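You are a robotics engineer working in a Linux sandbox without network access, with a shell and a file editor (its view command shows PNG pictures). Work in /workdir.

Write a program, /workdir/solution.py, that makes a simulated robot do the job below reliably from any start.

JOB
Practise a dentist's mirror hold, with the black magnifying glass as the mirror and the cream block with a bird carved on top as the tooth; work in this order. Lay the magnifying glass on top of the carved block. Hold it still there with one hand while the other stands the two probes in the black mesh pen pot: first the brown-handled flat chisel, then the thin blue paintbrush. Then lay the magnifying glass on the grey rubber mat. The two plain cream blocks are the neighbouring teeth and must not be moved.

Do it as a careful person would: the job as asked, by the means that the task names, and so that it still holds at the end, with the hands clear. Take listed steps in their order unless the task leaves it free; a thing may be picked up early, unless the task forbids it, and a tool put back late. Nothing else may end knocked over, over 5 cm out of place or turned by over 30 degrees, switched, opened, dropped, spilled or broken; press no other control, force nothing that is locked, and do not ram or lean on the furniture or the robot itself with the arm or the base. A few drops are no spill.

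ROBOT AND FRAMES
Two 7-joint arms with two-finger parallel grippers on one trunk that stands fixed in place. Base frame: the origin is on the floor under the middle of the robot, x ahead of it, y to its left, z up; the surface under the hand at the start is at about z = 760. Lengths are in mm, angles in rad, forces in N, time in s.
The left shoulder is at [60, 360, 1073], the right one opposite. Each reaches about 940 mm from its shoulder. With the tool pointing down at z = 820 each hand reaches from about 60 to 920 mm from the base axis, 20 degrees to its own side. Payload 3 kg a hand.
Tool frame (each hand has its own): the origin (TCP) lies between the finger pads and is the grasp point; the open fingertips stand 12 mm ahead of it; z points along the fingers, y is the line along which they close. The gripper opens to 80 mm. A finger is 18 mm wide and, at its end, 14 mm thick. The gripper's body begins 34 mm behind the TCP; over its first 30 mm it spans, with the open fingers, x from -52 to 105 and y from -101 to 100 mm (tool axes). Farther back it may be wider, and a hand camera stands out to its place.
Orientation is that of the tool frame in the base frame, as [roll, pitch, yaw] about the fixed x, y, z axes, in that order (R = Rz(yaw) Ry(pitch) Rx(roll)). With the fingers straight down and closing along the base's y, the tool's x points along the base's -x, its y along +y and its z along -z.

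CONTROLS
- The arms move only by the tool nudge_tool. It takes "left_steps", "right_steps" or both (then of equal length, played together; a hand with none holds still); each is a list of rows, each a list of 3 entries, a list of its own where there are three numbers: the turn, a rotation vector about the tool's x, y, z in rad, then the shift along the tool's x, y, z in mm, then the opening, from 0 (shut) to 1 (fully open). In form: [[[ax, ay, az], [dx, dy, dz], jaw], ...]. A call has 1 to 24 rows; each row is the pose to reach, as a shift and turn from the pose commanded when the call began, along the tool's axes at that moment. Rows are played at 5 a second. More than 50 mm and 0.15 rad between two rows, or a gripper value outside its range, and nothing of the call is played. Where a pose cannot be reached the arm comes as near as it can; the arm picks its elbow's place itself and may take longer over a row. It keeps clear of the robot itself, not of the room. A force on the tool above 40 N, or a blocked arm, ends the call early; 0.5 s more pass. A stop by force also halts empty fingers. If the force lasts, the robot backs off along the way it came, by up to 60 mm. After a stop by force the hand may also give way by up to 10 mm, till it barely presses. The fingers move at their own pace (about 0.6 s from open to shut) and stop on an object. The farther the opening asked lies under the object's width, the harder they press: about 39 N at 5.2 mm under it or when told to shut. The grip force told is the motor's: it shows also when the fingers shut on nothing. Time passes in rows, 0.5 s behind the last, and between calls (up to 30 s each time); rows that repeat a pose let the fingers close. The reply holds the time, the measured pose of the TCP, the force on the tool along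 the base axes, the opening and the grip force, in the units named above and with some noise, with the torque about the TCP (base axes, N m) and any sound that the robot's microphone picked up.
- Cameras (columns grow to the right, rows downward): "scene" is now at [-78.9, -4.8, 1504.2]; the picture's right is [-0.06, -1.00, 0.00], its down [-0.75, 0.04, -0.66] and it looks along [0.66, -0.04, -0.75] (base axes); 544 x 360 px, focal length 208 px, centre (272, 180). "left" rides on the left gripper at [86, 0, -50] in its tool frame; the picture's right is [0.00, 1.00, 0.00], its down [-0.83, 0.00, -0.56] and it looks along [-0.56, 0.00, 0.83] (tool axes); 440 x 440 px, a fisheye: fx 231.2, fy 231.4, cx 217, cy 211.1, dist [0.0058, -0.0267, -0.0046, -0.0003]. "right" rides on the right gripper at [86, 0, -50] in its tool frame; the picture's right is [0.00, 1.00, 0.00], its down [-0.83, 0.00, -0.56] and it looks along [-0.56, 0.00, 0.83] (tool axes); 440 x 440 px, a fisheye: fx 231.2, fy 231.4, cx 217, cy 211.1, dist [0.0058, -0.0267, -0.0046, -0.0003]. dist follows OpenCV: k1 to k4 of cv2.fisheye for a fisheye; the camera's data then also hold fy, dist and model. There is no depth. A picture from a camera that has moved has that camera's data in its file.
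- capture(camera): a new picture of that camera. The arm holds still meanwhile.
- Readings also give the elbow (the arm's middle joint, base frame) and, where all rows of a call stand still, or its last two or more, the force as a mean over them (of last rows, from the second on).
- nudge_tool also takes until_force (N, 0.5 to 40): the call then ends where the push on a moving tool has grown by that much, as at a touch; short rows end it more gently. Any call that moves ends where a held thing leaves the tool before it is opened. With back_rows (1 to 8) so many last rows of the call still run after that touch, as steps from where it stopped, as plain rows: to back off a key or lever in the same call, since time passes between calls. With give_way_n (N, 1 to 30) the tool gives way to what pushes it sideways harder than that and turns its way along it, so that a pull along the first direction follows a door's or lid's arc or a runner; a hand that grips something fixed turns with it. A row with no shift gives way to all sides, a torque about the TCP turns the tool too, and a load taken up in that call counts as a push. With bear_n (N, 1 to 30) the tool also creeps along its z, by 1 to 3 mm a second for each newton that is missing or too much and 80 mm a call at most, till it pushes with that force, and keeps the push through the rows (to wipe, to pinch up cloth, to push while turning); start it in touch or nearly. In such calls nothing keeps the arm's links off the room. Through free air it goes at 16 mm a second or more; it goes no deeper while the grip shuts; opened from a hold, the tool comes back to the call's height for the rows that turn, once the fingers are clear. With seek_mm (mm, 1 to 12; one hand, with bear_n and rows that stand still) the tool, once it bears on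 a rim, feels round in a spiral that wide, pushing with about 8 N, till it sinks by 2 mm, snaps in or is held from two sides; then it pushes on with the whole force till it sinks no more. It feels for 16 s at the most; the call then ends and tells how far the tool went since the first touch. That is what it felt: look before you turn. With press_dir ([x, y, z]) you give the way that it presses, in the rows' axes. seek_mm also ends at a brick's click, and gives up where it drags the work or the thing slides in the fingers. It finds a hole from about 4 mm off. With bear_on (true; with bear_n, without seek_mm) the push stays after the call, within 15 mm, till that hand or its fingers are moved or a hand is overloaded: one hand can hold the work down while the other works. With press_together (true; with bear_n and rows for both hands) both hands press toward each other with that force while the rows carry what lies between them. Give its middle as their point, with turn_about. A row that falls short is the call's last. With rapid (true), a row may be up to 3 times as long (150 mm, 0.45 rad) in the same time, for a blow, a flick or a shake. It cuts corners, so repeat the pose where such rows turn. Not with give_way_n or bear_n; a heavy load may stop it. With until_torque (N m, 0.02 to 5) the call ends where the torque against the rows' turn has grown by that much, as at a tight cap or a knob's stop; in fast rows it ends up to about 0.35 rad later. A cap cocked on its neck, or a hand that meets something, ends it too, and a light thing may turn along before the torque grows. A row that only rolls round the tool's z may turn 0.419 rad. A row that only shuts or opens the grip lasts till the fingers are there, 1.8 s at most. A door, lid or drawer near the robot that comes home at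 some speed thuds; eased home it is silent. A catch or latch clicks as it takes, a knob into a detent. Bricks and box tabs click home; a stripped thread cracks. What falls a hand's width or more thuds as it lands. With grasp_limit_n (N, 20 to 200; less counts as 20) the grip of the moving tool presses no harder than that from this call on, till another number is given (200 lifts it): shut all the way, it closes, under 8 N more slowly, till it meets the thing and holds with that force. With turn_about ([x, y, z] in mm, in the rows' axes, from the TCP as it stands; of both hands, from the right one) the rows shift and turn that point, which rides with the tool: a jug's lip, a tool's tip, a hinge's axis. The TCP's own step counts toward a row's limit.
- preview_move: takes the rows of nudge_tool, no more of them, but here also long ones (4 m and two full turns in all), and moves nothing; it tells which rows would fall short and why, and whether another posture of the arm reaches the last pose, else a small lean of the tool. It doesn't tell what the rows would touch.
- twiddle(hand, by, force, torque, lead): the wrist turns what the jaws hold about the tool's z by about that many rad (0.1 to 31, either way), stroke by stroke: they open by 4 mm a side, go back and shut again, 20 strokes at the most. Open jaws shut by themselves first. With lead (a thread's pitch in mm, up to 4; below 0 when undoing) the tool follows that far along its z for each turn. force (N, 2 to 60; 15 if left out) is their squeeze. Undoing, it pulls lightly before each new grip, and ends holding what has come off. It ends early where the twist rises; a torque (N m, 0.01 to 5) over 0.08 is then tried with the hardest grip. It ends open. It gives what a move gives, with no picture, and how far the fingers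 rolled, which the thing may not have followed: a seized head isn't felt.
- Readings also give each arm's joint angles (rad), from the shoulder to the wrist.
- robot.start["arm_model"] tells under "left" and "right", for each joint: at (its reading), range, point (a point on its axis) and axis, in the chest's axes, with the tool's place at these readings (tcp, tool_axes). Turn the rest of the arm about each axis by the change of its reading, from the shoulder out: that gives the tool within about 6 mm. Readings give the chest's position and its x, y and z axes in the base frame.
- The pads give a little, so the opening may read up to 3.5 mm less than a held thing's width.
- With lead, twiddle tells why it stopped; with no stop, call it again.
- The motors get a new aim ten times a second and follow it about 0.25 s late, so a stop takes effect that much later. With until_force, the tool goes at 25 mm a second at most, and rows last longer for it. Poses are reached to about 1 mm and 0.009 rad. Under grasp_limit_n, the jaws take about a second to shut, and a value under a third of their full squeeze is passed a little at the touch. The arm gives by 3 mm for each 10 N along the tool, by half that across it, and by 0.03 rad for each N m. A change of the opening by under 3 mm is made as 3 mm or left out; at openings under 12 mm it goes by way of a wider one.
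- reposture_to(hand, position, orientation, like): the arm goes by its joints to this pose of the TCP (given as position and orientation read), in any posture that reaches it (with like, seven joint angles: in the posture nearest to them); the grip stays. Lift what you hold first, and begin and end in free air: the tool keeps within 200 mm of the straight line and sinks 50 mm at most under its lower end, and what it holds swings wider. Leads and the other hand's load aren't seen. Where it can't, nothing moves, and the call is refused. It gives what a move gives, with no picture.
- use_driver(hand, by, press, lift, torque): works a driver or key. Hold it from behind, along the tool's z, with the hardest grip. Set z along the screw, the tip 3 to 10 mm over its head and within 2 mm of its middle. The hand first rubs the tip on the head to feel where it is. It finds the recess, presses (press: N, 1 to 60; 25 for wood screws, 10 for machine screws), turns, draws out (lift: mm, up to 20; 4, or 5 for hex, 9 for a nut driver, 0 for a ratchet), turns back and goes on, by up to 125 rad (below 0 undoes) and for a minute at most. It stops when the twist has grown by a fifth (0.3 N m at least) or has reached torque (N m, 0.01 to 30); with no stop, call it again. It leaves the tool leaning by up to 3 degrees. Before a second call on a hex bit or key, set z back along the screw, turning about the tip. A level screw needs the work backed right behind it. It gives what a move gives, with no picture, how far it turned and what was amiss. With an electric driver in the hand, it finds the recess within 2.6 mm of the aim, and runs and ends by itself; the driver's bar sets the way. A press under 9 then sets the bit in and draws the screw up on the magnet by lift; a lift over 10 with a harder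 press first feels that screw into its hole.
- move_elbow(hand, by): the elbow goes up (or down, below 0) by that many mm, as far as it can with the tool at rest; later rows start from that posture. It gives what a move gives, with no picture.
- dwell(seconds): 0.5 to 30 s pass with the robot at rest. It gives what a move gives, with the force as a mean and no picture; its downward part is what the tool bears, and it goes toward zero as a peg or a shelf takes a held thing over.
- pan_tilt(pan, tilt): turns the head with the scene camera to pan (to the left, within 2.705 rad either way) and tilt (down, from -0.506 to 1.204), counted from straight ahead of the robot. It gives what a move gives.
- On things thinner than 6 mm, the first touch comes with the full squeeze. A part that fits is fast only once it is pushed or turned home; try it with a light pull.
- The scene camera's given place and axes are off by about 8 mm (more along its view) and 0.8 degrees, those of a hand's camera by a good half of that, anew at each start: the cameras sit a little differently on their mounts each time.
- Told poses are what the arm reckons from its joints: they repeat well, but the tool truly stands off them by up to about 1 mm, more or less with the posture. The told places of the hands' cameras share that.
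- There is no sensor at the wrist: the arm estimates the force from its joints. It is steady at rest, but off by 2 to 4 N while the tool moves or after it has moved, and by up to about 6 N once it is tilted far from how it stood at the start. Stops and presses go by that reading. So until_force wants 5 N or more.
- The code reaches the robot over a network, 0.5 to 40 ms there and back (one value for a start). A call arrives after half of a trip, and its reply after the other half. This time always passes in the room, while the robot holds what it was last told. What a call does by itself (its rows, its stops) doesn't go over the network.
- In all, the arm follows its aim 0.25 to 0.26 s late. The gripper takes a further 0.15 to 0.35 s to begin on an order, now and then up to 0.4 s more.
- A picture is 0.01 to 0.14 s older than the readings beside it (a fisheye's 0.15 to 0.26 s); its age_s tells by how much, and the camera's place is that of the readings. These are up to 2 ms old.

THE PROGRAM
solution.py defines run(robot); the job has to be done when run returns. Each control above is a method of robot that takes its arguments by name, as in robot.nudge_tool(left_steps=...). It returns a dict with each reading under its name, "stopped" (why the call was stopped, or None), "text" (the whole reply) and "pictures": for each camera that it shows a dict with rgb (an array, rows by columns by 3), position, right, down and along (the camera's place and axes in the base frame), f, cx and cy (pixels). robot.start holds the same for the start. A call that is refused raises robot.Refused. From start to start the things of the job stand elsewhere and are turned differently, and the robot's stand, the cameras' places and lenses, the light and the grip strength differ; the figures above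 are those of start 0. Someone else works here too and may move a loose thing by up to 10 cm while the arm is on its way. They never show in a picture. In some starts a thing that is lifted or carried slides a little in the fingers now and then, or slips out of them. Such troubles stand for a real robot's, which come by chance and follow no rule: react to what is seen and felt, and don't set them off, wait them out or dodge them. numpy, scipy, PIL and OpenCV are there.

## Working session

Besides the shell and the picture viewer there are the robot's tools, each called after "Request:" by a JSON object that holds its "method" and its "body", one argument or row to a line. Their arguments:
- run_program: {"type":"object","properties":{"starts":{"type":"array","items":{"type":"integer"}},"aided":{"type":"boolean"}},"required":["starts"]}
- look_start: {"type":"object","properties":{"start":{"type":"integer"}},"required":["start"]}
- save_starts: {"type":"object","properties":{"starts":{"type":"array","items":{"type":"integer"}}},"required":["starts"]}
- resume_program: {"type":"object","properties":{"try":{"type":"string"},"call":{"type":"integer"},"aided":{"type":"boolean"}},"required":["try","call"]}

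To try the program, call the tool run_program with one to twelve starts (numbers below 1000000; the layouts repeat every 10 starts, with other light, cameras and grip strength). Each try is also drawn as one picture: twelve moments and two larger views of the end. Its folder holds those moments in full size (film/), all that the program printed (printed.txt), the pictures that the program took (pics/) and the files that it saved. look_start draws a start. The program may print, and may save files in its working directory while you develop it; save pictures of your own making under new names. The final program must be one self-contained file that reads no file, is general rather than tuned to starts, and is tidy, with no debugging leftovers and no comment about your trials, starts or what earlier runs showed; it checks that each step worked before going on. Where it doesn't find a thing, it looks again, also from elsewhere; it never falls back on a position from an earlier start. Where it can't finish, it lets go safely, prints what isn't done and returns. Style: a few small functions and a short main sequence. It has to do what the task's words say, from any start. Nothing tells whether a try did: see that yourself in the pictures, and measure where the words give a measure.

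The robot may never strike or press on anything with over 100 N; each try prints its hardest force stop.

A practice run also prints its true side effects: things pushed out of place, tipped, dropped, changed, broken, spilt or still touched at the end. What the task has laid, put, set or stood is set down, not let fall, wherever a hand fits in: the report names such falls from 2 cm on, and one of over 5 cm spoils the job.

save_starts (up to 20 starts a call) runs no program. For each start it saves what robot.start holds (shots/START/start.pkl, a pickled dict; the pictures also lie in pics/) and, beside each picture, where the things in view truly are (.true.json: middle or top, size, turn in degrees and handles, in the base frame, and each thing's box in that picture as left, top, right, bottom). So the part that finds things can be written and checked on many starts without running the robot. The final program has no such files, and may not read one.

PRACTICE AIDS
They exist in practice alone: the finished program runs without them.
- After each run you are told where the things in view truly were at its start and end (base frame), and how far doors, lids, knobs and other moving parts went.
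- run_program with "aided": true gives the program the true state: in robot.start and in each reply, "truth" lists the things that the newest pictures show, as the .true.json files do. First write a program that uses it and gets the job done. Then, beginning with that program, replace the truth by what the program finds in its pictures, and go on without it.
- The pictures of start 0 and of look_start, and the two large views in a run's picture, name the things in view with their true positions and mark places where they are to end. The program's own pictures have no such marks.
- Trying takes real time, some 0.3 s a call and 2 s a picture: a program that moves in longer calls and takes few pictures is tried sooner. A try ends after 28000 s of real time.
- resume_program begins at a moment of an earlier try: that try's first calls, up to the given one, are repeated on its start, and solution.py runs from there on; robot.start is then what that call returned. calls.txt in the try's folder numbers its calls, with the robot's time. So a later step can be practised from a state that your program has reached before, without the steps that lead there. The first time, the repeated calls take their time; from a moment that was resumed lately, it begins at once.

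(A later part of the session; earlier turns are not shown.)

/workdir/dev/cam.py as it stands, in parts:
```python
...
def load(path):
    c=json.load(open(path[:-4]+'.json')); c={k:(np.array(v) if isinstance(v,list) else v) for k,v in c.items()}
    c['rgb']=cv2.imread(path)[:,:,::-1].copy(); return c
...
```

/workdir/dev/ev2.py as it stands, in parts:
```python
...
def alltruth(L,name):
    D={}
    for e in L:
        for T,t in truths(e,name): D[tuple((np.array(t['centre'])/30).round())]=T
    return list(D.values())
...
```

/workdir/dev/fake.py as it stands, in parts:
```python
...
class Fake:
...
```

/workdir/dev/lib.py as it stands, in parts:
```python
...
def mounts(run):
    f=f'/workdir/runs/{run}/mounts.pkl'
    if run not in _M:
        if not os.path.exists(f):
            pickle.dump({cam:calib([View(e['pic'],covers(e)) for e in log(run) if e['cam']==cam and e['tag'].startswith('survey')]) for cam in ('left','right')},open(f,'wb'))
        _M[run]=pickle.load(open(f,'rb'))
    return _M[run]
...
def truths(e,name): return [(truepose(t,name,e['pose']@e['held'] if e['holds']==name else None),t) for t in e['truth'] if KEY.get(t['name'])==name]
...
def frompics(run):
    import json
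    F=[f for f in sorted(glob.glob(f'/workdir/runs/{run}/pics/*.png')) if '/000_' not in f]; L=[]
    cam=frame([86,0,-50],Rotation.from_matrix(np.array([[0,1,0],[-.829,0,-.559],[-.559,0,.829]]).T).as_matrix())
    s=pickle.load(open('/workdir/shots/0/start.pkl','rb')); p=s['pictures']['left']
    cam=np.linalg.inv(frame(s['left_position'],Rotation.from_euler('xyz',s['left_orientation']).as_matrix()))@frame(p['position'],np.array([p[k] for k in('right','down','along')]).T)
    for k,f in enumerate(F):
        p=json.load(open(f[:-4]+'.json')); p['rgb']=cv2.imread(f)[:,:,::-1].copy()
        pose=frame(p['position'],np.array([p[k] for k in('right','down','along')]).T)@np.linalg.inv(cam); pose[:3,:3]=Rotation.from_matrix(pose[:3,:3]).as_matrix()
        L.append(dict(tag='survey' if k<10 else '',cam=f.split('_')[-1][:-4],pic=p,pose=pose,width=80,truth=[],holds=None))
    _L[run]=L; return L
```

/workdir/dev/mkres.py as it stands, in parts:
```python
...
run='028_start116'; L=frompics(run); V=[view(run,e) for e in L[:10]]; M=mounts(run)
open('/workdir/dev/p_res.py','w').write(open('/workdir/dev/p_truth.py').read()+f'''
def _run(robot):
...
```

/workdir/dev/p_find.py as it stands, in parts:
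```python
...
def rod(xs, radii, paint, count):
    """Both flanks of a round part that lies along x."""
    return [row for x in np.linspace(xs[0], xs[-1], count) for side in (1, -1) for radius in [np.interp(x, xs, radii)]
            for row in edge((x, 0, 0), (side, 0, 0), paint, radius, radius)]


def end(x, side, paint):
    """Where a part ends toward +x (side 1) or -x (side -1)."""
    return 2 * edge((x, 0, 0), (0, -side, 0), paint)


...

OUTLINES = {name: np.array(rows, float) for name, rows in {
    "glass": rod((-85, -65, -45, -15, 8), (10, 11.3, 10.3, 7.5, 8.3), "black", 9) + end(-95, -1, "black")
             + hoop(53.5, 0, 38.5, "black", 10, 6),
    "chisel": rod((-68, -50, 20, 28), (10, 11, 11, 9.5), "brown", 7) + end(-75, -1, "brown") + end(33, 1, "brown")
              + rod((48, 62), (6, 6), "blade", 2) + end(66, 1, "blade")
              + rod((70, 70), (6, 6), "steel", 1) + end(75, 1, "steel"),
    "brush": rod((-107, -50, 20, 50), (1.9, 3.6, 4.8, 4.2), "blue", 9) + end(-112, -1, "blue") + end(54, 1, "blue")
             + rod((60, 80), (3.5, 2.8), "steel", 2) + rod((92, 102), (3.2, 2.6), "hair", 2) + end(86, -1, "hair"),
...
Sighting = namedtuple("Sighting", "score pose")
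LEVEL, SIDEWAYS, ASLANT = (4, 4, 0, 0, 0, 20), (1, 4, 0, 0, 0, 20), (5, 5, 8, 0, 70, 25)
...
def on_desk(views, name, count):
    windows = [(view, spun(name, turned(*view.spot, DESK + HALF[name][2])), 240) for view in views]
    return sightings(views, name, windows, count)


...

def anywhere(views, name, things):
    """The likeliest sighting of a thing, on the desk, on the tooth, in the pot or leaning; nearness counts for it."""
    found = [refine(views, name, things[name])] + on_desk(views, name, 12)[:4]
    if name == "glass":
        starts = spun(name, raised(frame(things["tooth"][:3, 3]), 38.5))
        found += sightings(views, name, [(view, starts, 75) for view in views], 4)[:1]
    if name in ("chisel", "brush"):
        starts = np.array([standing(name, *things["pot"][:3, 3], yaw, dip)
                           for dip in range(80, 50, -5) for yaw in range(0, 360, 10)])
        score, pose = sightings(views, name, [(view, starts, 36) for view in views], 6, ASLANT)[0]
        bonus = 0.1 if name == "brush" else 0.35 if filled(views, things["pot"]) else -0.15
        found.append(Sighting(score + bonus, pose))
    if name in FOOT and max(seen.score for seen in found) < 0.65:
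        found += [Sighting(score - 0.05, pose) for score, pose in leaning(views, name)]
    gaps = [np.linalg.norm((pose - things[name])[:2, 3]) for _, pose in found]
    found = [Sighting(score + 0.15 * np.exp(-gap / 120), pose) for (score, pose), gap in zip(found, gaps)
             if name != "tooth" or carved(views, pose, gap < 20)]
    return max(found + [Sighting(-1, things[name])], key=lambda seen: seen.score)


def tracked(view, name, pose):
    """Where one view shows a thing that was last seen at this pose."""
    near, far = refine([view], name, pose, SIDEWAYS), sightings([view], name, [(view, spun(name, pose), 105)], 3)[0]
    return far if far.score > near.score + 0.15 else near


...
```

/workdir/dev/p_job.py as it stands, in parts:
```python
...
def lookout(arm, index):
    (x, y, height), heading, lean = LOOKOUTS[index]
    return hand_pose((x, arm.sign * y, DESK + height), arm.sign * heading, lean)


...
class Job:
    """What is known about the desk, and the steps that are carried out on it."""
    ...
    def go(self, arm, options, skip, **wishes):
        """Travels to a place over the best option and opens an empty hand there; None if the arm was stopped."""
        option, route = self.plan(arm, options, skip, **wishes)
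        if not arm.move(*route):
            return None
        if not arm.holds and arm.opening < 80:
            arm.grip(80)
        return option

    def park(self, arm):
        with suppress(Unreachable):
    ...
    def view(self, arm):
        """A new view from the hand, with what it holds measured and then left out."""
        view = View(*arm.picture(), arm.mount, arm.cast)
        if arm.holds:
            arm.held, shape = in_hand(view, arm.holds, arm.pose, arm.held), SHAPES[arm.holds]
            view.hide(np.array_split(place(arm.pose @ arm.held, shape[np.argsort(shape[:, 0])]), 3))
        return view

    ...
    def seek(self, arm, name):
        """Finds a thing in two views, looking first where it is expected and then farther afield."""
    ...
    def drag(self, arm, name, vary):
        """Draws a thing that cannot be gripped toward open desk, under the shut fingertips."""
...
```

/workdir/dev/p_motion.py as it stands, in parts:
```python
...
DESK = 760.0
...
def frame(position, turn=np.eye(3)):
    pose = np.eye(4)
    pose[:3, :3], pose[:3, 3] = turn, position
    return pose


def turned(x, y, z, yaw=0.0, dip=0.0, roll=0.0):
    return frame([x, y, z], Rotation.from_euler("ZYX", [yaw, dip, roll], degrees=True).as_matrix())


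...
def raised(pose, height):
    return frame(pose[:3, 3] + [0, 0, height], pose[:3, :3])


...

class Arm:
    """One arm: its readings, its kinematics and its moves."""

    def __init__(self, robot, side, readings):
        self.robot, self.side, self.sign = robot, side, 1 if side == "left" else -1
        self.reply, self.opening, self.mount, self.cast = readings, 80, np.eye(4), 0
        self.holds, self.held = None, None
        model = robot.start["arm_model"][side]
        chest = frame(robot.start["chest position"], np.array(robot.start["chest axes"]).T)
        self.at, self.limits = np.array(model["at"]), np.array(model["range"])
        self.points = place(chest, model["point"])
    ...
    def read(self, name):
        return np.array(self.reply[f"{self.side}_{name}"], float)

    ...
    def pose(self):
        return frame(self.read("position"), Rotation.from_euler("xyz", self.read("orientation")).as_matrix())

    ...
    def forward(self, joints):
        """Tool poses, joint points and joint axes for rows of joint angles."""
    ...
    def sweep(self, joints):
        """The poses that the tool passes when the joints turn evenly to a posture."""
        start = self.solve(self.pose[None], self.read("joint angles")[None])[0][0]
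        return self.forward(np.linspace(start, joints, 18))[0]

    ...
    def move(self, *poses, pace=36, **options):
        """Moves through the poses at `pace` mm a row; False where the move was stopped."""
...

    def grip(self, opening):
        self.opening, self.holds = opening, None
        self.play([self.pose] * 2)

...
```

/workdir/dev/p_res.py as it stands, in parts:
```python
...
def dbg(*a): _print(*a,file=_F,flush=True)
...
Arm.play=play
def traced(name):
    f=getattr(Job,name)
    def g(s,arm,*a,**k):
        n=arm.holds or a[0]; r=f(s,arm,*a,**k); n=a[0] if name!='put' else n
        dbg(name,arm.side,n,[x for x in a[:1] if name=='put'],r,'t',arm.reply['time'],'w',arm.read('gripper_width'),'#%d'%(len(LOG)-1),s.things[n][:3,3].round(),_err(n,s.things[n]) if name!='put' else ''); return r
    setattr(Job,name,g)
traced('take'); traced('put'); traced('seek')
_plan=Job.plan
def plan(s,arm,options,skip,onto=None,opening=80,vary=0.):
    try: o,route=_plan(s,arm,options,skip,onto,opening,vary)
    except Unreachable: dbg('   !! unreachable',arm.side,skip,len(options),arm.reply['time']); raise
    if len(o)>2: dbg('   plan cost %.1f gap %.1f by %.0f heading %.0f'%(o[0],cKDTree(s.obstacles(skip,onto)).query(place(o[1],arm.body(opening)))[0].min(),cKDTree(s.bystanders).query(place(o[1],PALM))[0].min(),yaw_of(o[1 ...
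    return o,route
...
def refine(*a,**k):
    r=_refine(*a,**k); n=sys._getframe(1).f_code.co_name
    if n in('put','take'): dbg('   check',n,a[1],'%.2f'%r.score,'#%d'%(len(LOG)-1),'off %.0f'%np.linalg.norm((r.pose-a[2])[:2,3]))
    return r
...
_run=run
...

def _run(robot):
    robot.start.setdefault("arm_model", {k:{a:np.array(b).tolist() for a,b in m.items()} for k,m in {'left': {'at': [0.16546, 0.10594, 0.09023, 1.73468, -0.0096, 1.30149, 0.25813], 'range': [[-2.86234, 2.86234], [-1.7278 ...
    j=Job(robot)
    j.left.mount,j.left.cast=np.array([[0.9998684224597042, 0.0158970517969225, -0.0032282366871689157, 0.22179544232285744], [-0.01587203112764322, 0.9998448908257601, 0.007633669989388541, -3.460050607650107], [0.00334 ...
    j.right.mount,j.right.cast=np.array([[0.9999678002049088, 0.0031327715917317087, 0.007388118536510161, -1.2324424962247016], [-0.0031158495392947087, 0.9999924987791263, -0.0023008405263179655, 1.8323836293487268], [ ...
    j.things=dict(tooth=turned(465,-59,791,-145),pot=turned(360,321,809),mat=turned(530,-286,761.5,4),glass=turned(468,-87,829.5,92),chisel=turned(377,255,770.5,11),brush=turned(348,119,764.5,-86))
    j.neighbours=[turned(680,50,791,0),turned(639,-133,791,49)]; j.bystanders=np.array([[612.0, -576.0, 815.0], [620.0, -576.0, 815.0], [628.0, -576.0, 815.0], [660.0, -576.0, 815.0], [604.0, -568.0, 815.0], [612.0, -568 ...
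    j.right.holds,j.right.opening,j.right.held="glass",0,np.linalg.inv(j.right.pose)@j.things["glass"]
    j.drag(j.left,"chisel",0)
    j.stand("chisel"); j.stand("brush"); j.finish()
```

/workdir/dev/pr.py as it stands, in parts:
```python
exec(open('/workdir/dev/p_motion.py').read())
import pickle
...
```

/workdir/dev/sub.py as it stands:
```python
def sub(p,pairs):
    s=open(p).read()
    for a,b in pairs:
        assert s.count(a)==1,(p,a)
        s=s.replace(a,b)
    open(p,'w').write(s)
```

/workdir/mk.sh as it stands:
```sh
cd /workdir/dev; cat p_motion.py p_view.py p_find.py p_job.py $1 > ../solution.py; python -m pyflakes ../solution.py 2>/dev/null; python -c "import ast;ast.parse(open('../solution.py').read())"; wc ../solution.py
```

Request:
{"method": "resume_program", "body": {
  "try": "030_start116",
  "call": 225
}}

```text
start 116: the program ran to its end; ended at 296 s after 6 calls; force stops 0; side effects: magnifier is still touched; picture: runs/031_start116/film.png
truly, at the start (base frame, mm): magnifying glass middle [274.0, -140.0, 769.0], turned 123.0 degrees; carved bird block middle [465.0, -59.0, 791.0], turned -145.0 degrees; flat chisel middle [509.0, 71.0, 771.0], turned -25.0 degrees; pen pot middle [359.0, 316.0, 809.0], turned 73.0 degrees; art brush middle [362.0, 131.0, 765.0], turned -80.0 degrees; rubber carving mat middle [530.0, -285.0, 761.0], turned -87.0 degrees; plain basswood block middle [680.0, 50.0, 791.0], turned -90.0 degrees; plain basswood block middle [639.0, -133.0, 791.0], turned 49.0 degrees; alt key middle [740.0, 322.0, 776.0], slid to -0.0 (shut 0.0, open 3.0); function key middle [727.0, 342.0, 776.0], slid to -0.0 (shut 0.0, open 3.0); space bar middle [779.0, 262.0, 776.0], slid to -0.0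 (shut 0.0, open 3.0); letter x key middle [763.0, 322.0, 778.0], slid to -0.0 (shut 0.0, open 3.0); letter c key middle [773.0, 306.0, 778.0], slid to -0.0 (shut 0.0, open 3.0); control key middle [715.0, 362.0, 776.0], slid to -0.0 (shut 0.0, open 3.0); letter z key middle [752.0, 338.0, 778.0], slid to -0.0 (shut 0.0, open 3.0); letter v key middle [783.0, 290.0, 778.0], slid to -0.0 (shut 0.0, open 3.0)
truly, at the end (base frame, mm): magnifying glass middle [468.0, -87.0, 829.0], turned 92.0 degrees; carved bird block middle [465.0, -59.0, 791.0], turned -145.0 degrees; flat chisel middle [328.0, 228.0, 771.0], turned -13.0 degrees; pen pot middle [359.0, 320.0, 809.0], turned 69.0 degrees; art brush middle [351.0, 17.0, 763.0], turned -80.0 degrees; rubber carving mat middle [530.0, -285.0, 761.0], turned -87.0 degrees; plain basswood block middle [680.0, 50.0, 791.0], turned -90.0 degrees; plain basswood block middle [639.0, -133.0, 791.0], turned 49.0 degrees; eraser middle [680.0, -330.0, 766.0], turned -70.0 degrees; pencil middle [736.0, -220.0, 764.0], turned -87.0 degrees; sanding block middle [515.0, 385.0, 775.0], turned -10.0 degrees; pencil middle [765.0, -220.0, 764.0], turned -92.0 degrees; pencil middle [794.0, -221.0, 764.0], turned -97.0 degrees; source knob middle [632.0, -489.0, 822.0], turned to 0.0 degrees (shut 0.0, open 70.0); wide gouge middle [490.0, 555.0, 776.0], turned -88.0 degrees; amplifier middle [650.0, -500.0, 787.0], turned -90.0 degrees
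truly, parts that move: alt key slides from 0 (shut) to 3 (open) mm: -0 at the start, -0 to -0 on the way, -0 at the end; function key slides from 0 (shut) to 3 (open) mm: -0 at the start, -0 to -0 on the way, -0 at the end; space bar slides from 0 (shut) to 3 (open) mm: -0 at the start, -0 to -0 on the way, -0 at the end; letter x key slides from 0 (shut) to 3 (open) mm: -0 at the start, -0 to -0 on the way, -0 at the end; letter c key slides from 0 (shut) to 3 (open) mm: -0 at the start, -0 to -0 on the way, -0 at the end; control key slides from 0 (shut) to 3 (open) mm: -0 at the start, -0 to -0 on the way, -0 at the end; letter z key slides from 0 (shut) to 3 (open) mm: -0 at the start, -0 to -0 on the way, -0 at the end; letter v key slides from 0 (shut) to 3 (open) mm: -0 at the start, -0 to -0 on the way, -0 at the end
[-0.517 -0.052  0.855  2.918 -2.499 -0.007 -0.522] [ 123.   324.  1391.2] [[ 9.400e-01 -2.200e-01  2.500e-01  2.655e+02]
 [-2.100e-01 -9.800e-01 -5.000e-02  2.416e+02]
 [ 2.500e-01 -1.000e-02 -9.700e-01  8.220e+02]
 [ 0.000e+00  0.000e+00  0.000e+00  1.000e+00]] [[-2.86234 -1.72788 -2.86234  0.10472 -2.86234 -0.57596 -3.64774]
 [ 2.86234  1.72788  2.86234  3.03687  2.86234  3.12414  2.07694]]
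20 every row is in reach
40 every row is in reach
80 every row is in reach
(40, -30, 40) every row is in reach
(60, -40, 80) every row is in reach
(100, -70, 120) every row is in reach
```

```bash
cd /workdir && python - <<'E'
import sys
sys.path.insert(0,'dev')
from sub import sub
sub('dev/p_motion.py',[
("""    def grip(self, opening):
""","""    def unwind(self, home):
        \"\"\"Brings a wrist that has flipped over back to its first posture, at a high pose; False if it does not.\"\"\"
        if abs(self.read("joint angles")[4]) < 1.6:
            return False
        self.move(raised(self.pose, 110), frame(home[:3, 3], self.pose[:3, :3]))
        if self.pose[2, 3] < home[2, 3] - 80:
            return False
        orientation = Rotation.from_matrix(home[:3, :3]).as_euler("xyz")
        self.reply.update(self.robot.reposture_to(hand=self.side, position=home[:3, 3].tolist(),
                                                  orientation=orientation.tolist(), like=self.at.tolist()))
        return True

    def grip(self, opening):
""")])
sub('dev/p_job.py',[
("""        option, route = self.plan(arm, options, skip, **wishes)
        if not arm.move(*route):
""","""        try:
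            option, route = self.plan(arm, options, skip, **wishes)
        except Unreachable:
            if not arm.unwind(lookout(arm, -1)):
                raise
            option, route = self.plan(arm, options, skip, **wishes)
        if not arm.move(*route):
""")])
s=open('dev/p_res.py').read()
s=s.replace('chisel=turned(377,255,770.5,11),brush=turned(348,119,764.5,-86)','chisel=turned(320,250,770.5,0),brush=turned(348,119,764.5,-86)').replace('j.drag(j.left,"chisel",0)','j.left.opening=50; j.seek(j.left,"chisel")')
s=s.replace("def traced(name):","""_unw=Arm.unwind
def unw(a,h):
    q=a.read('joint angles'); r=_unw(a,h); dbg('   !! unwind',r,q.round(1),a.read('joint angles').round(1),a.reply['time'],a.reply['stopped']); return r
Arm.unwind=unw
def traced(name):""").replace("traced('take');","traced('drag'); traced('take');")
open('dev/p_res.py','w').write(s)
open('dev/p_truth.py','w').write(s.split('\ndef _run(robot):')[0])
E
sh mk.sh p_res.py
```

```text
 1065  8829 72901 ../solution.py
```

Request:
{"method": "resume_program", "body": {
  "try": "030_start116",
  "call": 225,
  "aided": true
}}

```text
start 116: the program crashed; ended at 518 s after 263 calls; force stops 0; side effects: magnifier is still touched; picture: runs/032_start116/film.png
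truly, at the start (base frame, mm): magnifying glass middle [274.0, -140.0, 769.0], turned 123.0 degrees; carved bird block middle [465.0, -59.0, 791.0], turned -145.0 degrees; flat chisel middle [509.0, 71.0, 771.0], turned -25.0 degrees; pen pot middle [359.0, 316.0, 809.0], turned 73.0 degrees; art brush middle [362.0, 131.0, 765.0], turned -80.0 degrees; rubber carving mat middle [530.0, -285.0, 761.0], turned -87.0 degrees; plain basswood block middle [680.0, 50.0, 791.0], turned -90.0 degrees; plain basswood block middle [639.0, -133.0, 791.0], turned 49.0 degrees; alt key middle [740.0, 322.0, 776.0], slid to -0.0 (shut 0.0, open 3.0); function key middle [727.0, 342.0, 776.0], slid to -0.0 (shut 0.0, open 3.0); space bar middle [779.0, 262.0, 776.0], slid to -0.0 (shut 0.0, open 3.0); letter x key middle [763.0, 322.0, 778.0], slid to -0.0 (shut 0.0, open 3.0); letter c key middle [773.0, 306.0, 778.0], slid to -0.0 (shut 0.0, open 3.0); control key middle [715.0, 362.0, 776.0], slid to -0.0 (shut 0.0, open 3.0); letter z key middle [752.0, 338.0, 778.0], slid to -0.0 (shut 0.0, open 3.0); letter v key middle [783.0, 290.0, 778.0], slid to -0.0 (shut 0.0, open 3.0)
truly, at the end (base frame, mm): magnifying glass middle [468.0, -87.0, 829.0], turned 92.0 degrees; carved bird block middle [465.0, -59.0, 791.0], turned -145.0 degrees; flat chisel middle [413.0, 123.0, 771.0], turned -68.0 degrees; pen pot middle [359.0, 320.0, 809.0], turned 69.0 degrees; art brush middle [351.0, 17.0, 763.0], turned -80.0 degrees; rubber carving mat middle [530.0, -285.0, 761.0], turned -87.0 degrees; plain basswood block middle [680.0, 50.0, 791.0], turned -90.0 degrees; plain basswood block middle [639.0, -133.0, 791.0], turned 49.0 degrees; wood chip middle [580.0, 26.0,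 761.0], turned -91.0 degrees; wood chip middle [597.0, 43.0, 761.0], turned -90.0 degrees; wood chip middle [590.0, 70.0, 761.0], turned -90.0 degrees; wood chip middle [598.0, 52.0, 761.0], turned -90.0 degrees; eraser middle [680.0, -330.0, 766.0], turned -70.0 degrees; pencil middle [736.0, -220.0, 764.0], turned -87.0 degrees; pencil middle [765.0, -220.0, 764.0], turned -92.0 degrees; sanding block middle [515.0, 385.0, 775.0], turned -10.0 degrees
truly, parts that move: alt key slides from 0 (shut) to 3 (open) mm: -0 at the start, -0 to -0 on the way, -0 at the end; function key slides from 0 (shut) to 3 (open) mm: -0 at the start, -0 to -0 on the way, -0 at the end; space bar slides from 0 (shut) to 3 (open) mm: -0 at the start, -0 to -0 on the way, -0 at the end; letter x key slides from 0 (shut) to 3 (open) mm: -0 at the start, -0 to -0 on the way, -0 at the end; letter c key slides from 0 (shut) to 3 (open) mm: -0 at the start, -0 to -0 on the way, -0 at the end; control key slides from 0 (shut) to 3 (open) mm: -0 at the start, -0 to -0 on the way, -0 at the end; letter z key slides from 0 (shut) to 3 (open) mm: -0 at the start, -0 to -0 on the way, -0 at the end; letter v key slides from 0 (shut) to 3 (open) mm: -0 at the start, -0 to -0 on the way, -0 at the end
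Traceback (most recent call last):
  File "solution.py", line 1051, in run
    try: _run(robot)
         ~~~~^^^^^^^
  File "solution.py", line 1065, in _run
    j.stand("chisel"); j.stand("brush"); j.finish()
    ~~~~~~~^^^^^^^^^^
  File "solution.py", line 936, in stand
    self.bring(self.left, name, "pot")
    ~~~~~~~~~~^^^^^^^^^^^^^^^^^^^^^^^^
  File "solution.py", line 904, in bring
    laid = self.shift(arm, name, target, attempt / 3)
  File "solution.py", line 897, in shift
    return self.pick(arm, name, style, vary) and self.deliver(arm, name, goal)
                                                 ~~~~~~~~~~~~^^^^^^^^^^^^^^^^^
  File "solution.py", line 890, in deliver
    self.seek(arm, name)
    ~~~~~~~~~^^^^^^^^^^^
  File "solution.py", line 1018, in g
    n=arm.holds or a[0]; r=f(s,arm,*a,**k); n=a[0] if name!='put' else n
                           ~^^^^^^^^^^^^^^
  File "solution.py", line 774, in seek
    raise Missing(f"the {name} is not to be found")
<run_path>.Missing: the chisel is not to be found
```

```bash
cd /workdir && grep -v -E 'check|tracked' runs/032_start116/dbg.txt | head -50 | cut -c1-135
```

```text
   !! unreachable left None 96 295.9
   !! stop left 298.7 None reach [315. 274. 971.]
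   !! unwind False [-0.5 -0.1  0.9  2.9 -2.5 -0.  -0.5] [-0.2 -0.4  0.4  2.7 -2.9 -0.6 -0.2] 298.7 None
   !! unreachable left None 96 299.7
   !! stop left 301.6 None reach [315. 274. 972.]
   !! unwind False [-0.2 -0.4  0.4  2.7 -2.9 -0.6 -0.2] [-0.2 -0.4  0.4  2.7 -2.9 -0.6 -0.2] 301.6 None
   anywhere chisel 0.57 [328. 228. 770.] err [ 0.  0. -0.] yaw 2
seek left chisel [] None t 302.6 w 49.8 #1 [328. 228. 770.] err [ 0.  0. -0.] yaw 2
   plan cost 1.1 gap 18.3 by 177 heading 169
take left chisel [] False t 311.8 w 79.8 #3 [326. 228. 770.] err [-2. -0. -0.] yaw 2
   anywhere chisel 0.64 [329. 230. 770.] err [ 1.  2. -0.] yaw 1
seek left chisel [] None t 322.4 w 79.8 #5 [329. 230. 770.] err [ 1.  2. -0.] yaw 1
   plan cost 1.1 gap 17.7 by 175 heading 168
take left chisel [] False t 333.2 w 79.8 #6 [329. 230. 770.] err [ 1.  2. -0.] yaw 1
   anywhere chisel 0.61 [331. 228. 770.] err [ 3. -0. -0.] yaw -0
seek left chisel [] None t 344.1 w 79.8 #8 [331. 228. 770.] err [ 3. -0. -0.] yaw -0
   plan cost 1.1 gap 12.8 by 169 heading 167
take left chisel [] True t 362.9 w 20.5 #11 [327. 227. 770.] err [-1. -1. -0.] yaw 2
   slid chisel #12 [ 0.3 -2.1  5.3] 7.5 err [-2. -2.  5.] yaw -1
   !! unreachable left chisel 36 365.2
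   !! stop left 367.8 None reach [300. 260. 970.]
   !! unwind False [-0.3 -0.1  0.6  2.9 -2.3 -0.1 -0.7] [-0.1 -0.4  0.4  2.7 -2.9 -0.6 -0.1] 367.8 None
   plan cost 8.0 gap 15.2 by 86 heading 110
put left chisel [None] True t 394.2 w 80.2 #14 [410. 120. 778.] 
   anywhere chisel 0.46 [412. 124. 770.] err [-1.  1. -0.] yaw -1
   anywhere chisel 0.41 [413. 123. 770.] err [ 0.  0. -0.] yaw -1
   anywhere chisel 0.45 [413. 123. 770.] err [-0. -0. -0.] yaw -1
   anywhere chisel 0.46 [415. 121. 770.] err [ 2. -2. -0.] yaw 1
   anywhere chisel 0.44 [866. 322. 770.] err [453. 199.  -0.] yaw -165
   !! elbow left 445.3 [ 376.  370. 1154.]
   anywhere chisel 0.26 [967. 216. 770.] err [554.  93.  -0.] yaw -165
   anywhere chisel 0.55 [414. 125. 770.] err [ 1.  2. -0.] yaw -0
   anywhere chisel 0.68 [412. 129. 779.] err [-1.  6.  8.] yaw -2
   anywhere chisel 0.41 [412. 129. 779.] err [-1.  6.  8.] yaw -1
   anywhere chisel 0.29 [409. 114. 776.] err [-4. -9.  5.] yaw -5
   anywhere chisel 0.45 [413. 122. 770.] err [-0. -1. -0.] yaw -0
neighbours [[680.0, 50.0], [639.0, -133.0]] cpu 49
```

```bash
cd /workdir && python - <<'E'
import sys; sys.path.insert(0,'dev')
import pickle,cv2,numpy as np
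L=pickle.load(open('runs/032_start116/log.pkl','rb'))
ims=[np.ascontiguousarray((255*(L[k]['pic']['rgb'][::-1,::-1,::-1]/255.)**.75).astype('uint8'))[60:400,50:390] for k in (15,16,17)]
cv2.imwrite('/tmp/m.png',np.hstack(ims))
print([(t['tilt'],t['foot_top_z'],t['size']) for t in L[15]['truth'] if 'chisel' in t['name']])
E
```

```text
[(90, [760.0, 781.0], [150.0, 21.0, 21.0])]
```

View /tmp/m.png

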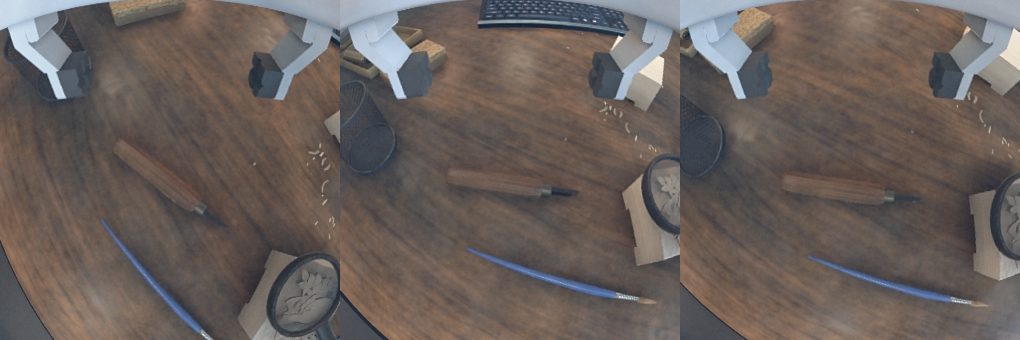

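```bash
cd /workdir && grep -E 'tracked|check' runs/032_start116/dbg.txt | cut -c1-90; cat > dev/roll.py <<'E'
exec(open('/workdir/dev/fake.py').read())
from multiprocessing import Pool
_M['030_start116']=_M['032_start116']=mounts('028_start116')
HANDLE=rod((-68, -50, 20, 28), (10, 11, 11, 9.5), "brown", 7) + end(-75, -1, "brown") + end(33, 1, "brown")
ALT={'cur':None,'thin':HANDLE+rod((50,66),(3,3),'blade',3)+end(74,1,'blade'),'thin2':HANDLE+rod((50,66),(2.2,2.2),'blade',2)+end(72,1,'blade')}
_match=match; MODE=['cur']
for k,v in ALT.items():
    if v: OUTLINES[k]=np.array(v,float)
def match(views,name,poses):
    m=_match(views,name,poses)
    return m if name!='chisel' or MODE[0]=='cur' else np.maximum(m,_match(views,MODE[0],poses)-0.05)
def one(c):
    run,ks=c; L=log(run); V=[view(run,L[k]) for k in ks]; T=[truths(L[k],'chisel') for k in ks]; T=[t for t in T if t]
    out='%s %s %s '%(run[:3],ks,L[ks[0]]['tag'][:6])
    P=T[0][0][0] if T else None
    for m in ALT:
        MODE[0]=m; r=on_desk(V,'chisel',12); bad=[s for s in r if P is None or np.linalg.norm((s.pose-P)[:2,3])>25]
        t=refine(V,'chisel',P).score if P is not None else -9; fl=refine(V,'chisel',P@turned(-30,0,0,180)).score if P is not None else -9
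        out+='| %.2f flip %.2f false %.2f %s '%(t,fl,bad[0].score,bad[0].pose[:2,3].round().astype(int) if bad[0].score>.35 else '')
    return out
C=[('032_start116',ks) for ks in([0,1],[2],[3],[4,5],[6],[9],[10],[15,16],[17,18],[19,20],[23,24],[25,26],[27,28],[33,34])]+[('030_start116',ks) for ks in([0,1],[4],[5],[19,20],[21,22])]
with Pool(2) as p:
    for o in p.imap(one,C): print(o,flush=True)
E
OMP_NUM_THREADS=1 timeout 570 python dev/roll.py
```

```text
   tracked chisel 0.24 [326. 228. 770.] err [-2. -0. -0.] yaw 2
   tracked chisel 0.21 [326. 227. 770.] err [-2. -1. -0.] yaw 2
   tracked chisel 0.21 [328. 227. 770.] err [ 0. -1. -0.] yaw 2
   tracked chisel 0.23 [328. 226. 770.] err [ 0. -2. -0.] yaw -1
   tracked chisel 0.22 [327. 227. 770.] err [-1. -1. -0.] yaw 2
   check take chisel 0.31 #11 off 3
032 [0, 1] seek:c | 0.44 flip 0.15 false 0.48 [575 435] | 0.67 flip 0.16 false 0.65 [561 434] | 0.66 flip 0.26 false 0.64 [561 434] 
032 [2] take:c | 0.25 flip -0.06 false 0.11  | 0.47 flip -0.06 false 0.13  | 0.44 flip -0.02 false 0.18  
032 [3] take:c | 0.21 flip -0.10 false 0.07  | 0.47 flip -0.10 false 0.07  | 0.48 flip -0.06 false 0.11  
032 [4, 5] seek:c | 0.50 flip 0.18 false 0.32  | 0.74 flip 0.24 false 0.50 [536 442] | 0.75 flip 0.35 false 0.47 [535 442] 
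032 [6] take:c | 0.28 flip -0.05 false 0.10  | 0.50 flip -0.05 false 0.10  | 0.47 flip 0.00 false 0.18  
032 [9] take:c | 0.29 flip -0.10 false 0.16  | 0.51 flip -0.08 false 0.17  | 0.46 flip -0.04 false 0.25  
032 [10] take:c | 0.23 flip -0.12 false 0.13  | 0.48 flip -0.10 false 0.13  | 0.49 flip -0.04 false 0.13  
032 [15, 16] seek:c | 0.32 flip 0.05 false 0.03  | 0.55 flip 0.09 false 0.03  | 0.51 flip 0.14 false 0.03  
032 [17, 18] seek:c | 0.28 flip 0.01 false 0.06  | 0.52 flip 0.05 false 0.09  | 0.49 flip 0.11 false 0.06  
032 [19, 20] seek:c | 0.31 flip 0.08 false 0.09  | 0.57 flip 0.16 false 0.17  | 0.54 flip 0.23 false 0.23  
032 [23, 24] seek:c | 0.50 flip 0.17 false 0.44 [866 322] | 0.50 flip 0.18 false 0.60 [866 322] | 0.50 flip 0.25 false 0.58 [867 322] 
032 [25, 26] seek:c | 0.00 flip 0.00 false 0.12  | 0.00 flip 0.00 false 0.30  | 0.00 flip 0.00 false 0.30  
032 [27, 28] seek:c | 0.42 flip 0.47 false -0.04  | 0.58 flip 0.47 false -0.04  | 0.58 flip 0.47 false 0.03  
032 [33, 34] seek:c | 0.22 flip 0.22 false 0.23  | 0.22 flip 0.29 false 0.28  | 0.22 flip 0.18 false 0.25  
030 [0, 1] seek:c | 0.43 flip 0.24 false 0.25  | 0.57 flip 0.23 false 0.41 [518 444] | 0.62 flip 0.31 false 0.40 [517 444] 
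030 [4] take:c | 0.34 flip 0.12 false 0.17  | 0.49 flip 0.05 false 0.25  | 0.51 flip 0.13 false 0.27  
030 [5] take:c | 0.34 flip 0.05 false 0.10  | 0.34 flip 0.02 false 0.10  | 0.43 flip 0.08 false 0.18  
030 [19, 20] seek:c | 0.00 flip 0.00 false 0.21  | 0.00 flip 0.00 false 0.27  | 0.00 flip 0.00 false 0.21  
030 [21, 22] seek:c | 0.00 flip 0.00 false 0.25  | 0.00 flip 0.00 false 0.25  | 0.00 flip 0.00 false 0.25  
```

```bash
cd /workdir && cat > dev/marg2.py <<'E'
exec(open('/workdir/dev/roll.py').read().split('def one(c)')[0])
def match(views,name,poses):
    m=_match(views,name,poses)
    return m if name!='chisel' else np.maximum(m,_match(views,'thin',poses)-0.08)
def one(run):
    L=log(run); E=[e for e in L if e['tag'].startswith('survey')][:10]; V=[view(run,e) for e in E]; P=alltruth(E,'chisel')[0]
    r=on_desk(V,'chisel',20); key=lambda s:s.score-max(np.hypot(*s.pose[:2,3])-720,0)/500
    n=[s for s in r if np.linalg.norm((s.pose-P)[:2,3])>20]; t=[s for s in r if np.linalg.norm((s.pose-P)[:2,3])<=20]
    return f'{run[-2:]}:{key(t[0]):.2f}/{key(n[0]):.2f}'+(str(n[0].pose[:2,3].round().astype(int)) if key(t[0])-key(n[0])<.2 else '')
runs=[r for r in RUNS if os.path.exists(f'/workdir/runs/{r}/log.pkl')]+[os.path.basename(d) for d in sorted(glob.glob('/workdir/runs/02[67]_*'))]
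with Pool(2) as p: print(*p.map(one,runs,1))
E
OMP_NUM_THREADS=1 timeout 570 python dev/marg2.py
```

```text
10:0.73/0.37 11:0.55/0.43[ 643 -326] 12:0.55/0.17 13:0.53/0.28 14:0.57/0.45[461  73] 15:0.54/0.19 16:0.71/0.23 17:0.58/0.28 18:0.16/0.32[324 144] 19:0.61/0.24 20:0.69/0.41 21:0.59/0.36 22:0.63/0.15 23:0.60/0.37 24:0.61/0.38 25:0.61/0.20 26:0.68/0.40 27:0.61/0.27 28:0.52/0.30 29:0.64/0.34 30:0.72/0.38 32:0.60/0.12 33:0.54/0.36[417 100] 34:0.53/0.35[ 694 -286] 35:0.63/0.15 37:0.67/0.47[372  41] 02:0.64/0.12 03:0.48/0.38[413 103] 06:0.67/0.38 09:0.58/0.28 40:0.74/0.32 42:0.62/0.15 43:0.56/0.35 44:0.59/0.34 46:0.68/0.40 41:0.61/0.36 45:0.62/0.10 47:0.68/0.26 48:0.62/0.36 49:0.59/0.36 52:0.61/0.11 56:0.72/0.36 59:0.64/0.32
```

```bash
cd /workdir && python - <<'E'
import sys
sys.path.insert(0,'dev')
from sub import sub
sub('dev/p_find.py',[
('''OUTLINES = {name: np.array(rows, float) for name, rows in {''',
'''HAFT = rod((-68, -50, 20, 28), (10, 11, 11, 9.5), "brown", 7) + end(-75, -1, "brown") + end(33, 1, "brown")
OUTLINES = {name: np.array(rows, float) for name, rows in {'''),
('''    "chisel": rod((-68, -50, 20, 28), (10, 11, 11, 9.5), "brown", 7) + end(-75, -1, "brown") + end(33, 1, "brown")
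              + rod((48, 62), (6, 6), "blade", 2) + end(66, 1, "blade")
              + rod((70, 70), (6, 6), "steel", 1) + end(75, 1, "steel"),
''','''    "chisel": HAFT + rod((48, 62), (6, 6), "blade", 2) + end(66, 1, "blade")
              + rod((70, 70), (6, 6), "steel", 1) + end(75, 1, "steel"),
    "rolled chisel": HAFT + rod((50, 66), (3, 3), "blade", 3) + end(74, 1, "blade"),
'''),
('''def anywhere(views, name, things):
    """The likeliest sighting of a thing, on the desk, on the tooth, in the pot or leaning; nearness counts for it."""
    found = [refine(views, name, things[name])] + on_desk(views, name, 12)[:4]
''','''def or_rolled(views, name, seen):
    """The sighting, or a better one of a chisel nearby that has rolled and shows the edge of its blade."""
    if name != "chisel" or np.linalg.norm((seen.pose - views[0].camera)[:2, 3]) > 180:
        return seen
    score, pose = refine(views, "rolled chisel", seen.pose, SIDEWAYS)
    return Sighting(score - 0.06, pose) if score - 0.06 > seen.score else seen


def anywhere(views, name, things):
    """The likeliest sighting of a thing, on the desk, on the tooth, in the pot or leaning; nearness counts for it."""
    found = [refine(views, name, things[name])] + on_desk(views, name, 12)[:4]
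    found = [or_rolled(views, name, seen) for seen in found]
'''),
('''    return far if far.score > near.score + 0.15 else near
''','''    return or_rolled([view], name, far if far.score > near.score + 0.15 else near)
'''),
])
sub('dev/p_motion.py',[
('''        if abs(self.read("joint angles")[4]) < 1.6:
            return False
        self.move(raised(self.pose, 110), frame(home[:3, 3], self.pose[:3, :3]))
        if self.pose[2, 3] < home[2, 3] - 80:
''','''        if abs(self.read("joint angles")[4]) < 1.6:
            return False
        self.move(raised(self.pose, 80))
        self.move(*self.sweep(np.r_[self.at[:4], self.read("joint angles")[4:]]))
        if self.pose[2, 3] < home[2, 3] - 100:
''')])
E
python - <<'E'
exec(open('/workdir/dev/fake.py').read())
for k in range(10):
    s=pickle.load(open(f'/workdir/shots/{k}/start.pkl','rb')); j=Job(Fake(s)); a=j.left
    P=a.forward(np.linspace([-0.4,-0.1,0.7,2.9,-2.5,-0.1,-0.5],np.r_[a.at[:4],-2.5,-.1,-.5],5))[0]
    print(k,a.at.round(1),j.right.at.round(1),[p[:3,3].round().astype(int).tolist() for p in P[[0,2,4]]])
E
```

```text
0 [ 0.1 -0.   0.1  2.1 -0.   1.1  0.1] [ 0.2 -0.5  0.1  2.4  0.   1.2  0.2] [[271, 243, 837], [477, 206, 945], [637, 221, 1107]]
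1 [ 0.3  0.2  0.1  1.6 -0.   1.4  0.4] [ 0.  -0.4  0.1  2.4  0.   1.2  0.1] [[271, 243, 837], [538, 122, 1008], [687, 44, 1263]]
2 [ 0.2 -0.   0.1  1.9  0.   1.2  0.3] [ 0.1 -0.4  0.1  2.3  0.   1.2  0.2] [[271, 243, 837], [491, 158, 976], [634, 105, 1191]]
3 [ 0.1  0.1  0.1  1.8 -0.   1.2  0.2] [ 0.3 -0.2  0.1  2.3  0.   1.   0.4] [[271, 243, 837], [521, 175, 971], [700, 165, 1167]]
4 [ 0.3  0.3  0.1  1.5 -0.   1.4  0.4] [-0.1 -0.2  0.   2.3  0.   1.  -0. ] [[271, 243, 837], [559, 111, 1007], [726, 29, 1246]]
5 [ 0.3 -0.1  0.1  2.   0.   1.3  0.4] [ 0.1 -0.1  0.1  2.   0.   1.3  0.1] [[271, 243, 837], [478, 148, 983], [595, 76, 1215]]
6 [ 0.2  0.1  0.1  1.7 -0.   1.3  0.3] [ 0.2 -0.1  0.1  2.   0.   1.3  0.3] [[271, 243, 837], [529, 159, 990], [697, 128, 1221]]
7 [ 0.7 -0.5  0.1  2.3  0.   1.3  0.8] [ 0.  -0.2 -0.   2.  -0.   1.3  0. ] [[271, 243, 837], [378, 98, 982], [339, -46, 1220]]
8 [ 0.1 -0.3  0.1  2.3  0.   1.1  0.2] [ 0.1 -0.   0.1  1.9  0.   1.2  0.2] [[271, 243, 837], [437, 203, 951], [548, 182, 1134]]
9 [ 0.3 -0.2  0.1  2.1  0.   1.2  0.4] [ 0.2 -0.2  0.1  2.3  0.   1.1  0.3] [[271, 244, 837], [452, 155, 974], [548, 78, 1196]]
```

```bash
cd /workdir && python - <<'E'
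import re
s=open('dev/p_motion.py').read()
a=s.index('    def unwind('); b=s.index('    def grip(')
s=s[:a]+'''    def unwind(self):
        """Raises an arm whose wrist has flipped over and turns the wrist back; False if it does not."""
        wrist, home = self.read("joint angles")[4:], self.forward(np.array([EASY]))[0][0]
        if abs(wrist[0]) < 1.6:
            return False
        self.move(raised(self.pose, max(0, DESK + 180 - self.pose[2, 3])))
        self.move(*self.sweep([*EASY[:4], *wrist]))
        if self.pose[2, 3] < DESK + 250:
            return False
        orientation = Rotation.from_matrix(home[:3, :3]).as_euler("xyz").tolist()
        self.reply.update(self.robot.reposture_to(hand=self.side, position=home[:3, 3].tolist(),
                                                  orientation=orientation, like=EASY))
        return True

'''+s[b:]
s=s.replace('''# Arms

class Arm:''','''# Arms

EASY = [0.0, -0.2, 0.0, 2.1, 0.0, 1.2, 0.0]


class Arm:''')
open('dev/p_motion.py','w').write(s)
s=open('dev/p_job.py').read().replace('arm.unwind(lookout(arm, -1))','arm.unwind()'); open('dev/p_job.py','w').write(s)
for f in('dev/p_res.py','dev/p_truth.py'):
    s=open(f).read().replace('def unw(a,h):','def unw(a):').replace('_unw(a,h)','_unw(a)'); open(f,'w').write(s)
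exec(open('/workdir/dev/fake.py').read())
j=Job(Fake(pickle.load(open(f'/workdir/shots/0/start.pkl','rb'))))
for a in(j.left,j.right): print(a.forward(np.array([EASY]))[0][0].round(2)[:3])
E
sh mk.sh p_res.py
```

```text
[[-1.00000e+00  0.00000e+00  4.00000e-02  5.64790e+02]
 [ 0.00000e+00  1.00000e+00  0.00000e+00  3.59960e+02]
 [-4.00000e-02  0.00000e+00 -1.00000e+00  1.14983e+03]]
[[-1.00000e+00  0.00000e+00  4.00000e-02  5.64780e+02]
 [ 0.00000e+00  1.00000e+00  0.00000e+00 -3.60140e+02]
 [-4.00000e-02  0.00000e+00 -1.00000e+00  1.14993e+03]]
 1080  8927 73578 ../solution.py
```

Request:
{"method": "resume_program", "body": {
  "try": "030_start116",
  "call": 225,
  "aided": true
}}

```text
start 116: the program crashed; ended at 340 s after 82 calls; force stops 0; side effects: chisel is still touched; magnifier is still touched; picture: runs/033_start116/film.png
truly, at the start (base frame, mm): magnifying glass middle [274.0, -140.0, 769.0], turned 123.0 degrees; carved bird block middle [465.0, -59.0, 791.0], turned -145.0 degrees; flat chisel middle [509.0, 71.0, 771.0], turned -25.0 degrees; pen pot middle [359.0, 316.0, 809.0], turned 73.0 degrees; art brush middle [362.0, 131.0, 765.0], turned -80.0 degrees; rubber carving mat middle [530.0, -285.0, 761.0], turned -87.0 degrees; plain basswood block middle [680.0, 50.0, 791.0], turned -90.0 degrees; plain basswood block middle [639.0, -133.0, 791.0], turned 49.0 degrees; alt key middle [740.0, 322.0, 776.0], slid to -0.0 (shut 0.0, open 3.0); function key middle [727.0, 342.0, 776.0], slid to -0.0 (shut 0.0, open 3.0); space bar middle [779.0, 262.0, 776.0], slid to -0.0 (shut 0.0, open 3.0); letter x key middle [763.0, 322.0, 778.0], slid to -0.0 (shut 0.0, open 3.0); letter c key middle [773.0,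 306.0, 778.0], slid to -0.0 (shut 0.0, open 3.0); control key middle [715.0, 362.0, 776.0], slid to -0.0 (shut 0.0, open 3.0); letter z key middle [752.0, 338.0, 778.0], slid to -0.0 (shut 0.0, open 3.0); letter v key middle [783.0, 290.0, 778.0], slid to -0.0 (shut 0.0, open 3.0)
truly, at the end (base frame, mm): magnifying glass middle [468.0, -87.0, 829.0], turned 92.0 degrees; carved bird block middle [465.0, -59.0, 791.0], turned -145.0 degrees; flat chisel middle [678.0, 298.0, 1262.0], turned 8.0 degrees; pen pot middle [359.0, 320.0, 809.0], turned 69.0 degrees; art brush middle [351.0, 17.0, 763.0], turned -80.0 degrees; rubber carving mat middle [530.0, -285.0, 761.0], turned -87.0 degrees; plain basswood block middle [680.0, 50.0, 791.0], turned -90.0 degrees; plain basswood block middle [639.0, -133.0, 791.0], turned 49.0 degrees; pencil middle [736.0, -220.0, 764.0], turned -87.0 degrees; pencil middle [765.0, -220.0, 764.0], turned -92.0 degrees; source knob middle [632.0, -489.0, 822.0], turned to 0.0 degrees (shut 0.0, open 70.0); amplifier middle [650.0, -500.0, 787.0], turned -90.0 degrees; volume knob middle [635.0, -545.0, 822.0], turned to 0.0 degrees (shut 0.0, open 270.0); speaker plug middle [677.0, -552.0, 826.0], turned -90.0 degrees
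truly, parts that move: alt key slides from 0 (shut) to 3 (open) mm: -0 at the start, -0 to -0 on the way, -0 at the end; function key slides from 0 (shut) to 3 (open) mm: -0 at the start, -0 to -0 on the way, -0 at the end; space bar slides from 0 (shut) to 3 (open) mm: -0 at the start, -0 to -0 on the way, -0 at the end; letter x key slides from 0 (shut) to 3 (open) mm: -0 at the start, -0 to -0 on the way, -0 at the end; letter c key slides from 0 (shut) to 3 (open) mm: -0 at the start, -0 to -0 on the way, -0 at the end; control key slides from 0 (shut) to 3 (open) mm: -0 at the start, -0 to -0 on the way, -0 at the end; letter z key slides from 0 (shut) to 3 (open) mm: -0 at the start, -0 to -0 on the way, -0 at the end; letter v key slides from 0 (shut) to 3 (open) mm: -0 at the start, -0 to -0 on the way, -0 at the end
ithin its reach")
<run_path>.Unreachable: the left hand finds no clear pose within its reach

During handling of the above exception, another exception occurred:

Traceback (most recent call last):
  File "solution.py", line 1066, in run
    try: _run(robot)
         ~~~~^^^^^^^
  File "solution.py", line 1080, in _run
    j.stand("chisel"); j.stand("brush"); j.finish()
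    ~~~~~~~^^^^^^^^^^
  File "solution.py", line 951, in stand
    self.bring(self.left, name, "pot")
    ~~~~~~~~~~^^^^^^^^^^^^^^^^^^^^^^^^
  File "solution.py", line 919, in bring
    laid = self.shift(arm, name, target, attempt / 3)
  File "solution.py", line 912, in shift
    return self.pick(arm, name, style, vary) and self.deliver(arm, name, goal)
                                                 ~~~~~~~~~~~~^^^^^^^^^^^^^^^^^
  File "solution.py", line 900, in deliver
    self.carry(arm, target)
    ~~~~~~~~~~^^^^^^^^^^^^^
  File "solution.py", line 887, in carry
    if self.put(arm, target, attempt):
       ~~~~~~~~^^^^^^^^^^^^^^^^^^^^^^
  File "solution.py", line 1033, in g
    n=arm.holds or a[0]; r=f(s,arm,*a,**k); n=a[0] if name!='put' else n
                           ~^^^^^^^^^^^^^^
  File "solution.py", line 822, in put
    option = self.go(arm, options, name, opening=GRASPS[name].opening, vary=vary, onto=target != "pot" and target)
  File "solution.py", line 715, in go
    if not arm.unwind():
           ~~~~~~~~~~^^
  File "solution.py", line 1028, in unw
    q=a.read('joint angles'); r=_unw(a); dbg('   !! unwind',r,q.round(1),a.read('joint angles').round(1),a.reply['time'],a.reply['stopped']); return r
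                                ~~~~^^^
  File "solution.py", line 236, in unwind
    self.reply.update(self.robot.reposture_to(hand=self.side, position=home[:3, 3].tolist(),
                      ~~~~~~~~~~~~~~~~~~~~~~~^^^^^^^^^^^^^^^^^^^^^^^^^^^^^^^^^^^^^^^^^^^^^^^
Refused: it found no way there; nothing moved
```

```bash
cd /workdir && grep -v -E 'check' runs/033_start116/dbg.txt | head -44 | cut -c1-125
```

```text
   !! unreachable left None 96 295.9
   !! unwind True [-0.5 -0.1  0.9  2.9 -2.5 -0.  -0.5] [ 0.  -0.2 -0.   2.1 -0.   1.2  0. ] 305.8 None
   anywhere chisel 0.84 [331. 229. 770.] err [ 3.  1. -0.] yaw 0
seek left chisel [] None t 313.8 w 79.8 #1 [331. 229. 770.] err [ 3.  1. -0.] yaw 0
   plan cost 1.1 gap 15.0 by 171 heading 167
   tracked chisel 0.44 [326. 228. 770.] err [-2. -0. -0.] yaw -0
   tracked chisel 0.45 [327. 226. 770.] err [-1. -2. -0.] yaw -0
take left chisel [] True t 332.2 w 20.5 #4 [327. 226. 770.] err [-1. -2. -0.] yaw -0
   !! unreachable left chisel 36 334.6
neighbours [[680.0, 50.0], [639.0, -133.0]] cpu 6
```

```bash
cd /workdir && python - <<'E'
s=open('dev/p_motion.py').read()
a=s.index('    def unwind('); b=s.index('    def grip(')
s=s[:a]+'''    def unwind(self):
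        """Raises an arm whose wrist has flipped over and turns the wrist back in stages; False if it has not."""
        if abs(self.read("joint angles")[4]) < 1.6:
            return False
        self.move(raised(self.pose, max(0, DESK + 180 - self.pose[2, 3])))
        stages = np.linspace([*EASY[:4], *self.read("joint angles")[4:]], EASY, 4)
        self.move(*self.sweep(stages[0]))
        for joints, pose in zip(stages[1:], self.forward(stages[1:])[0]):
            angles = Rotation.from_matrix(pose[:3, :3]).as_euler("xyz")
            with suppress(self.robot.Refused):
                if self.pose[2, 3] > DESK + 250:
                    self.reply.update(self.robot.reposture_to(hand=self.side, position=pose[:3, 3].tolist(),
                                                              orientation=angles.tolist(), like=joints.tolist()))
        return True

'''+s[b:]
open('dev/p_motion.py','w').write(s)
E
sh mk.sh p_res.py
```

```text
 1081  8936 73723 ../solution.py
```

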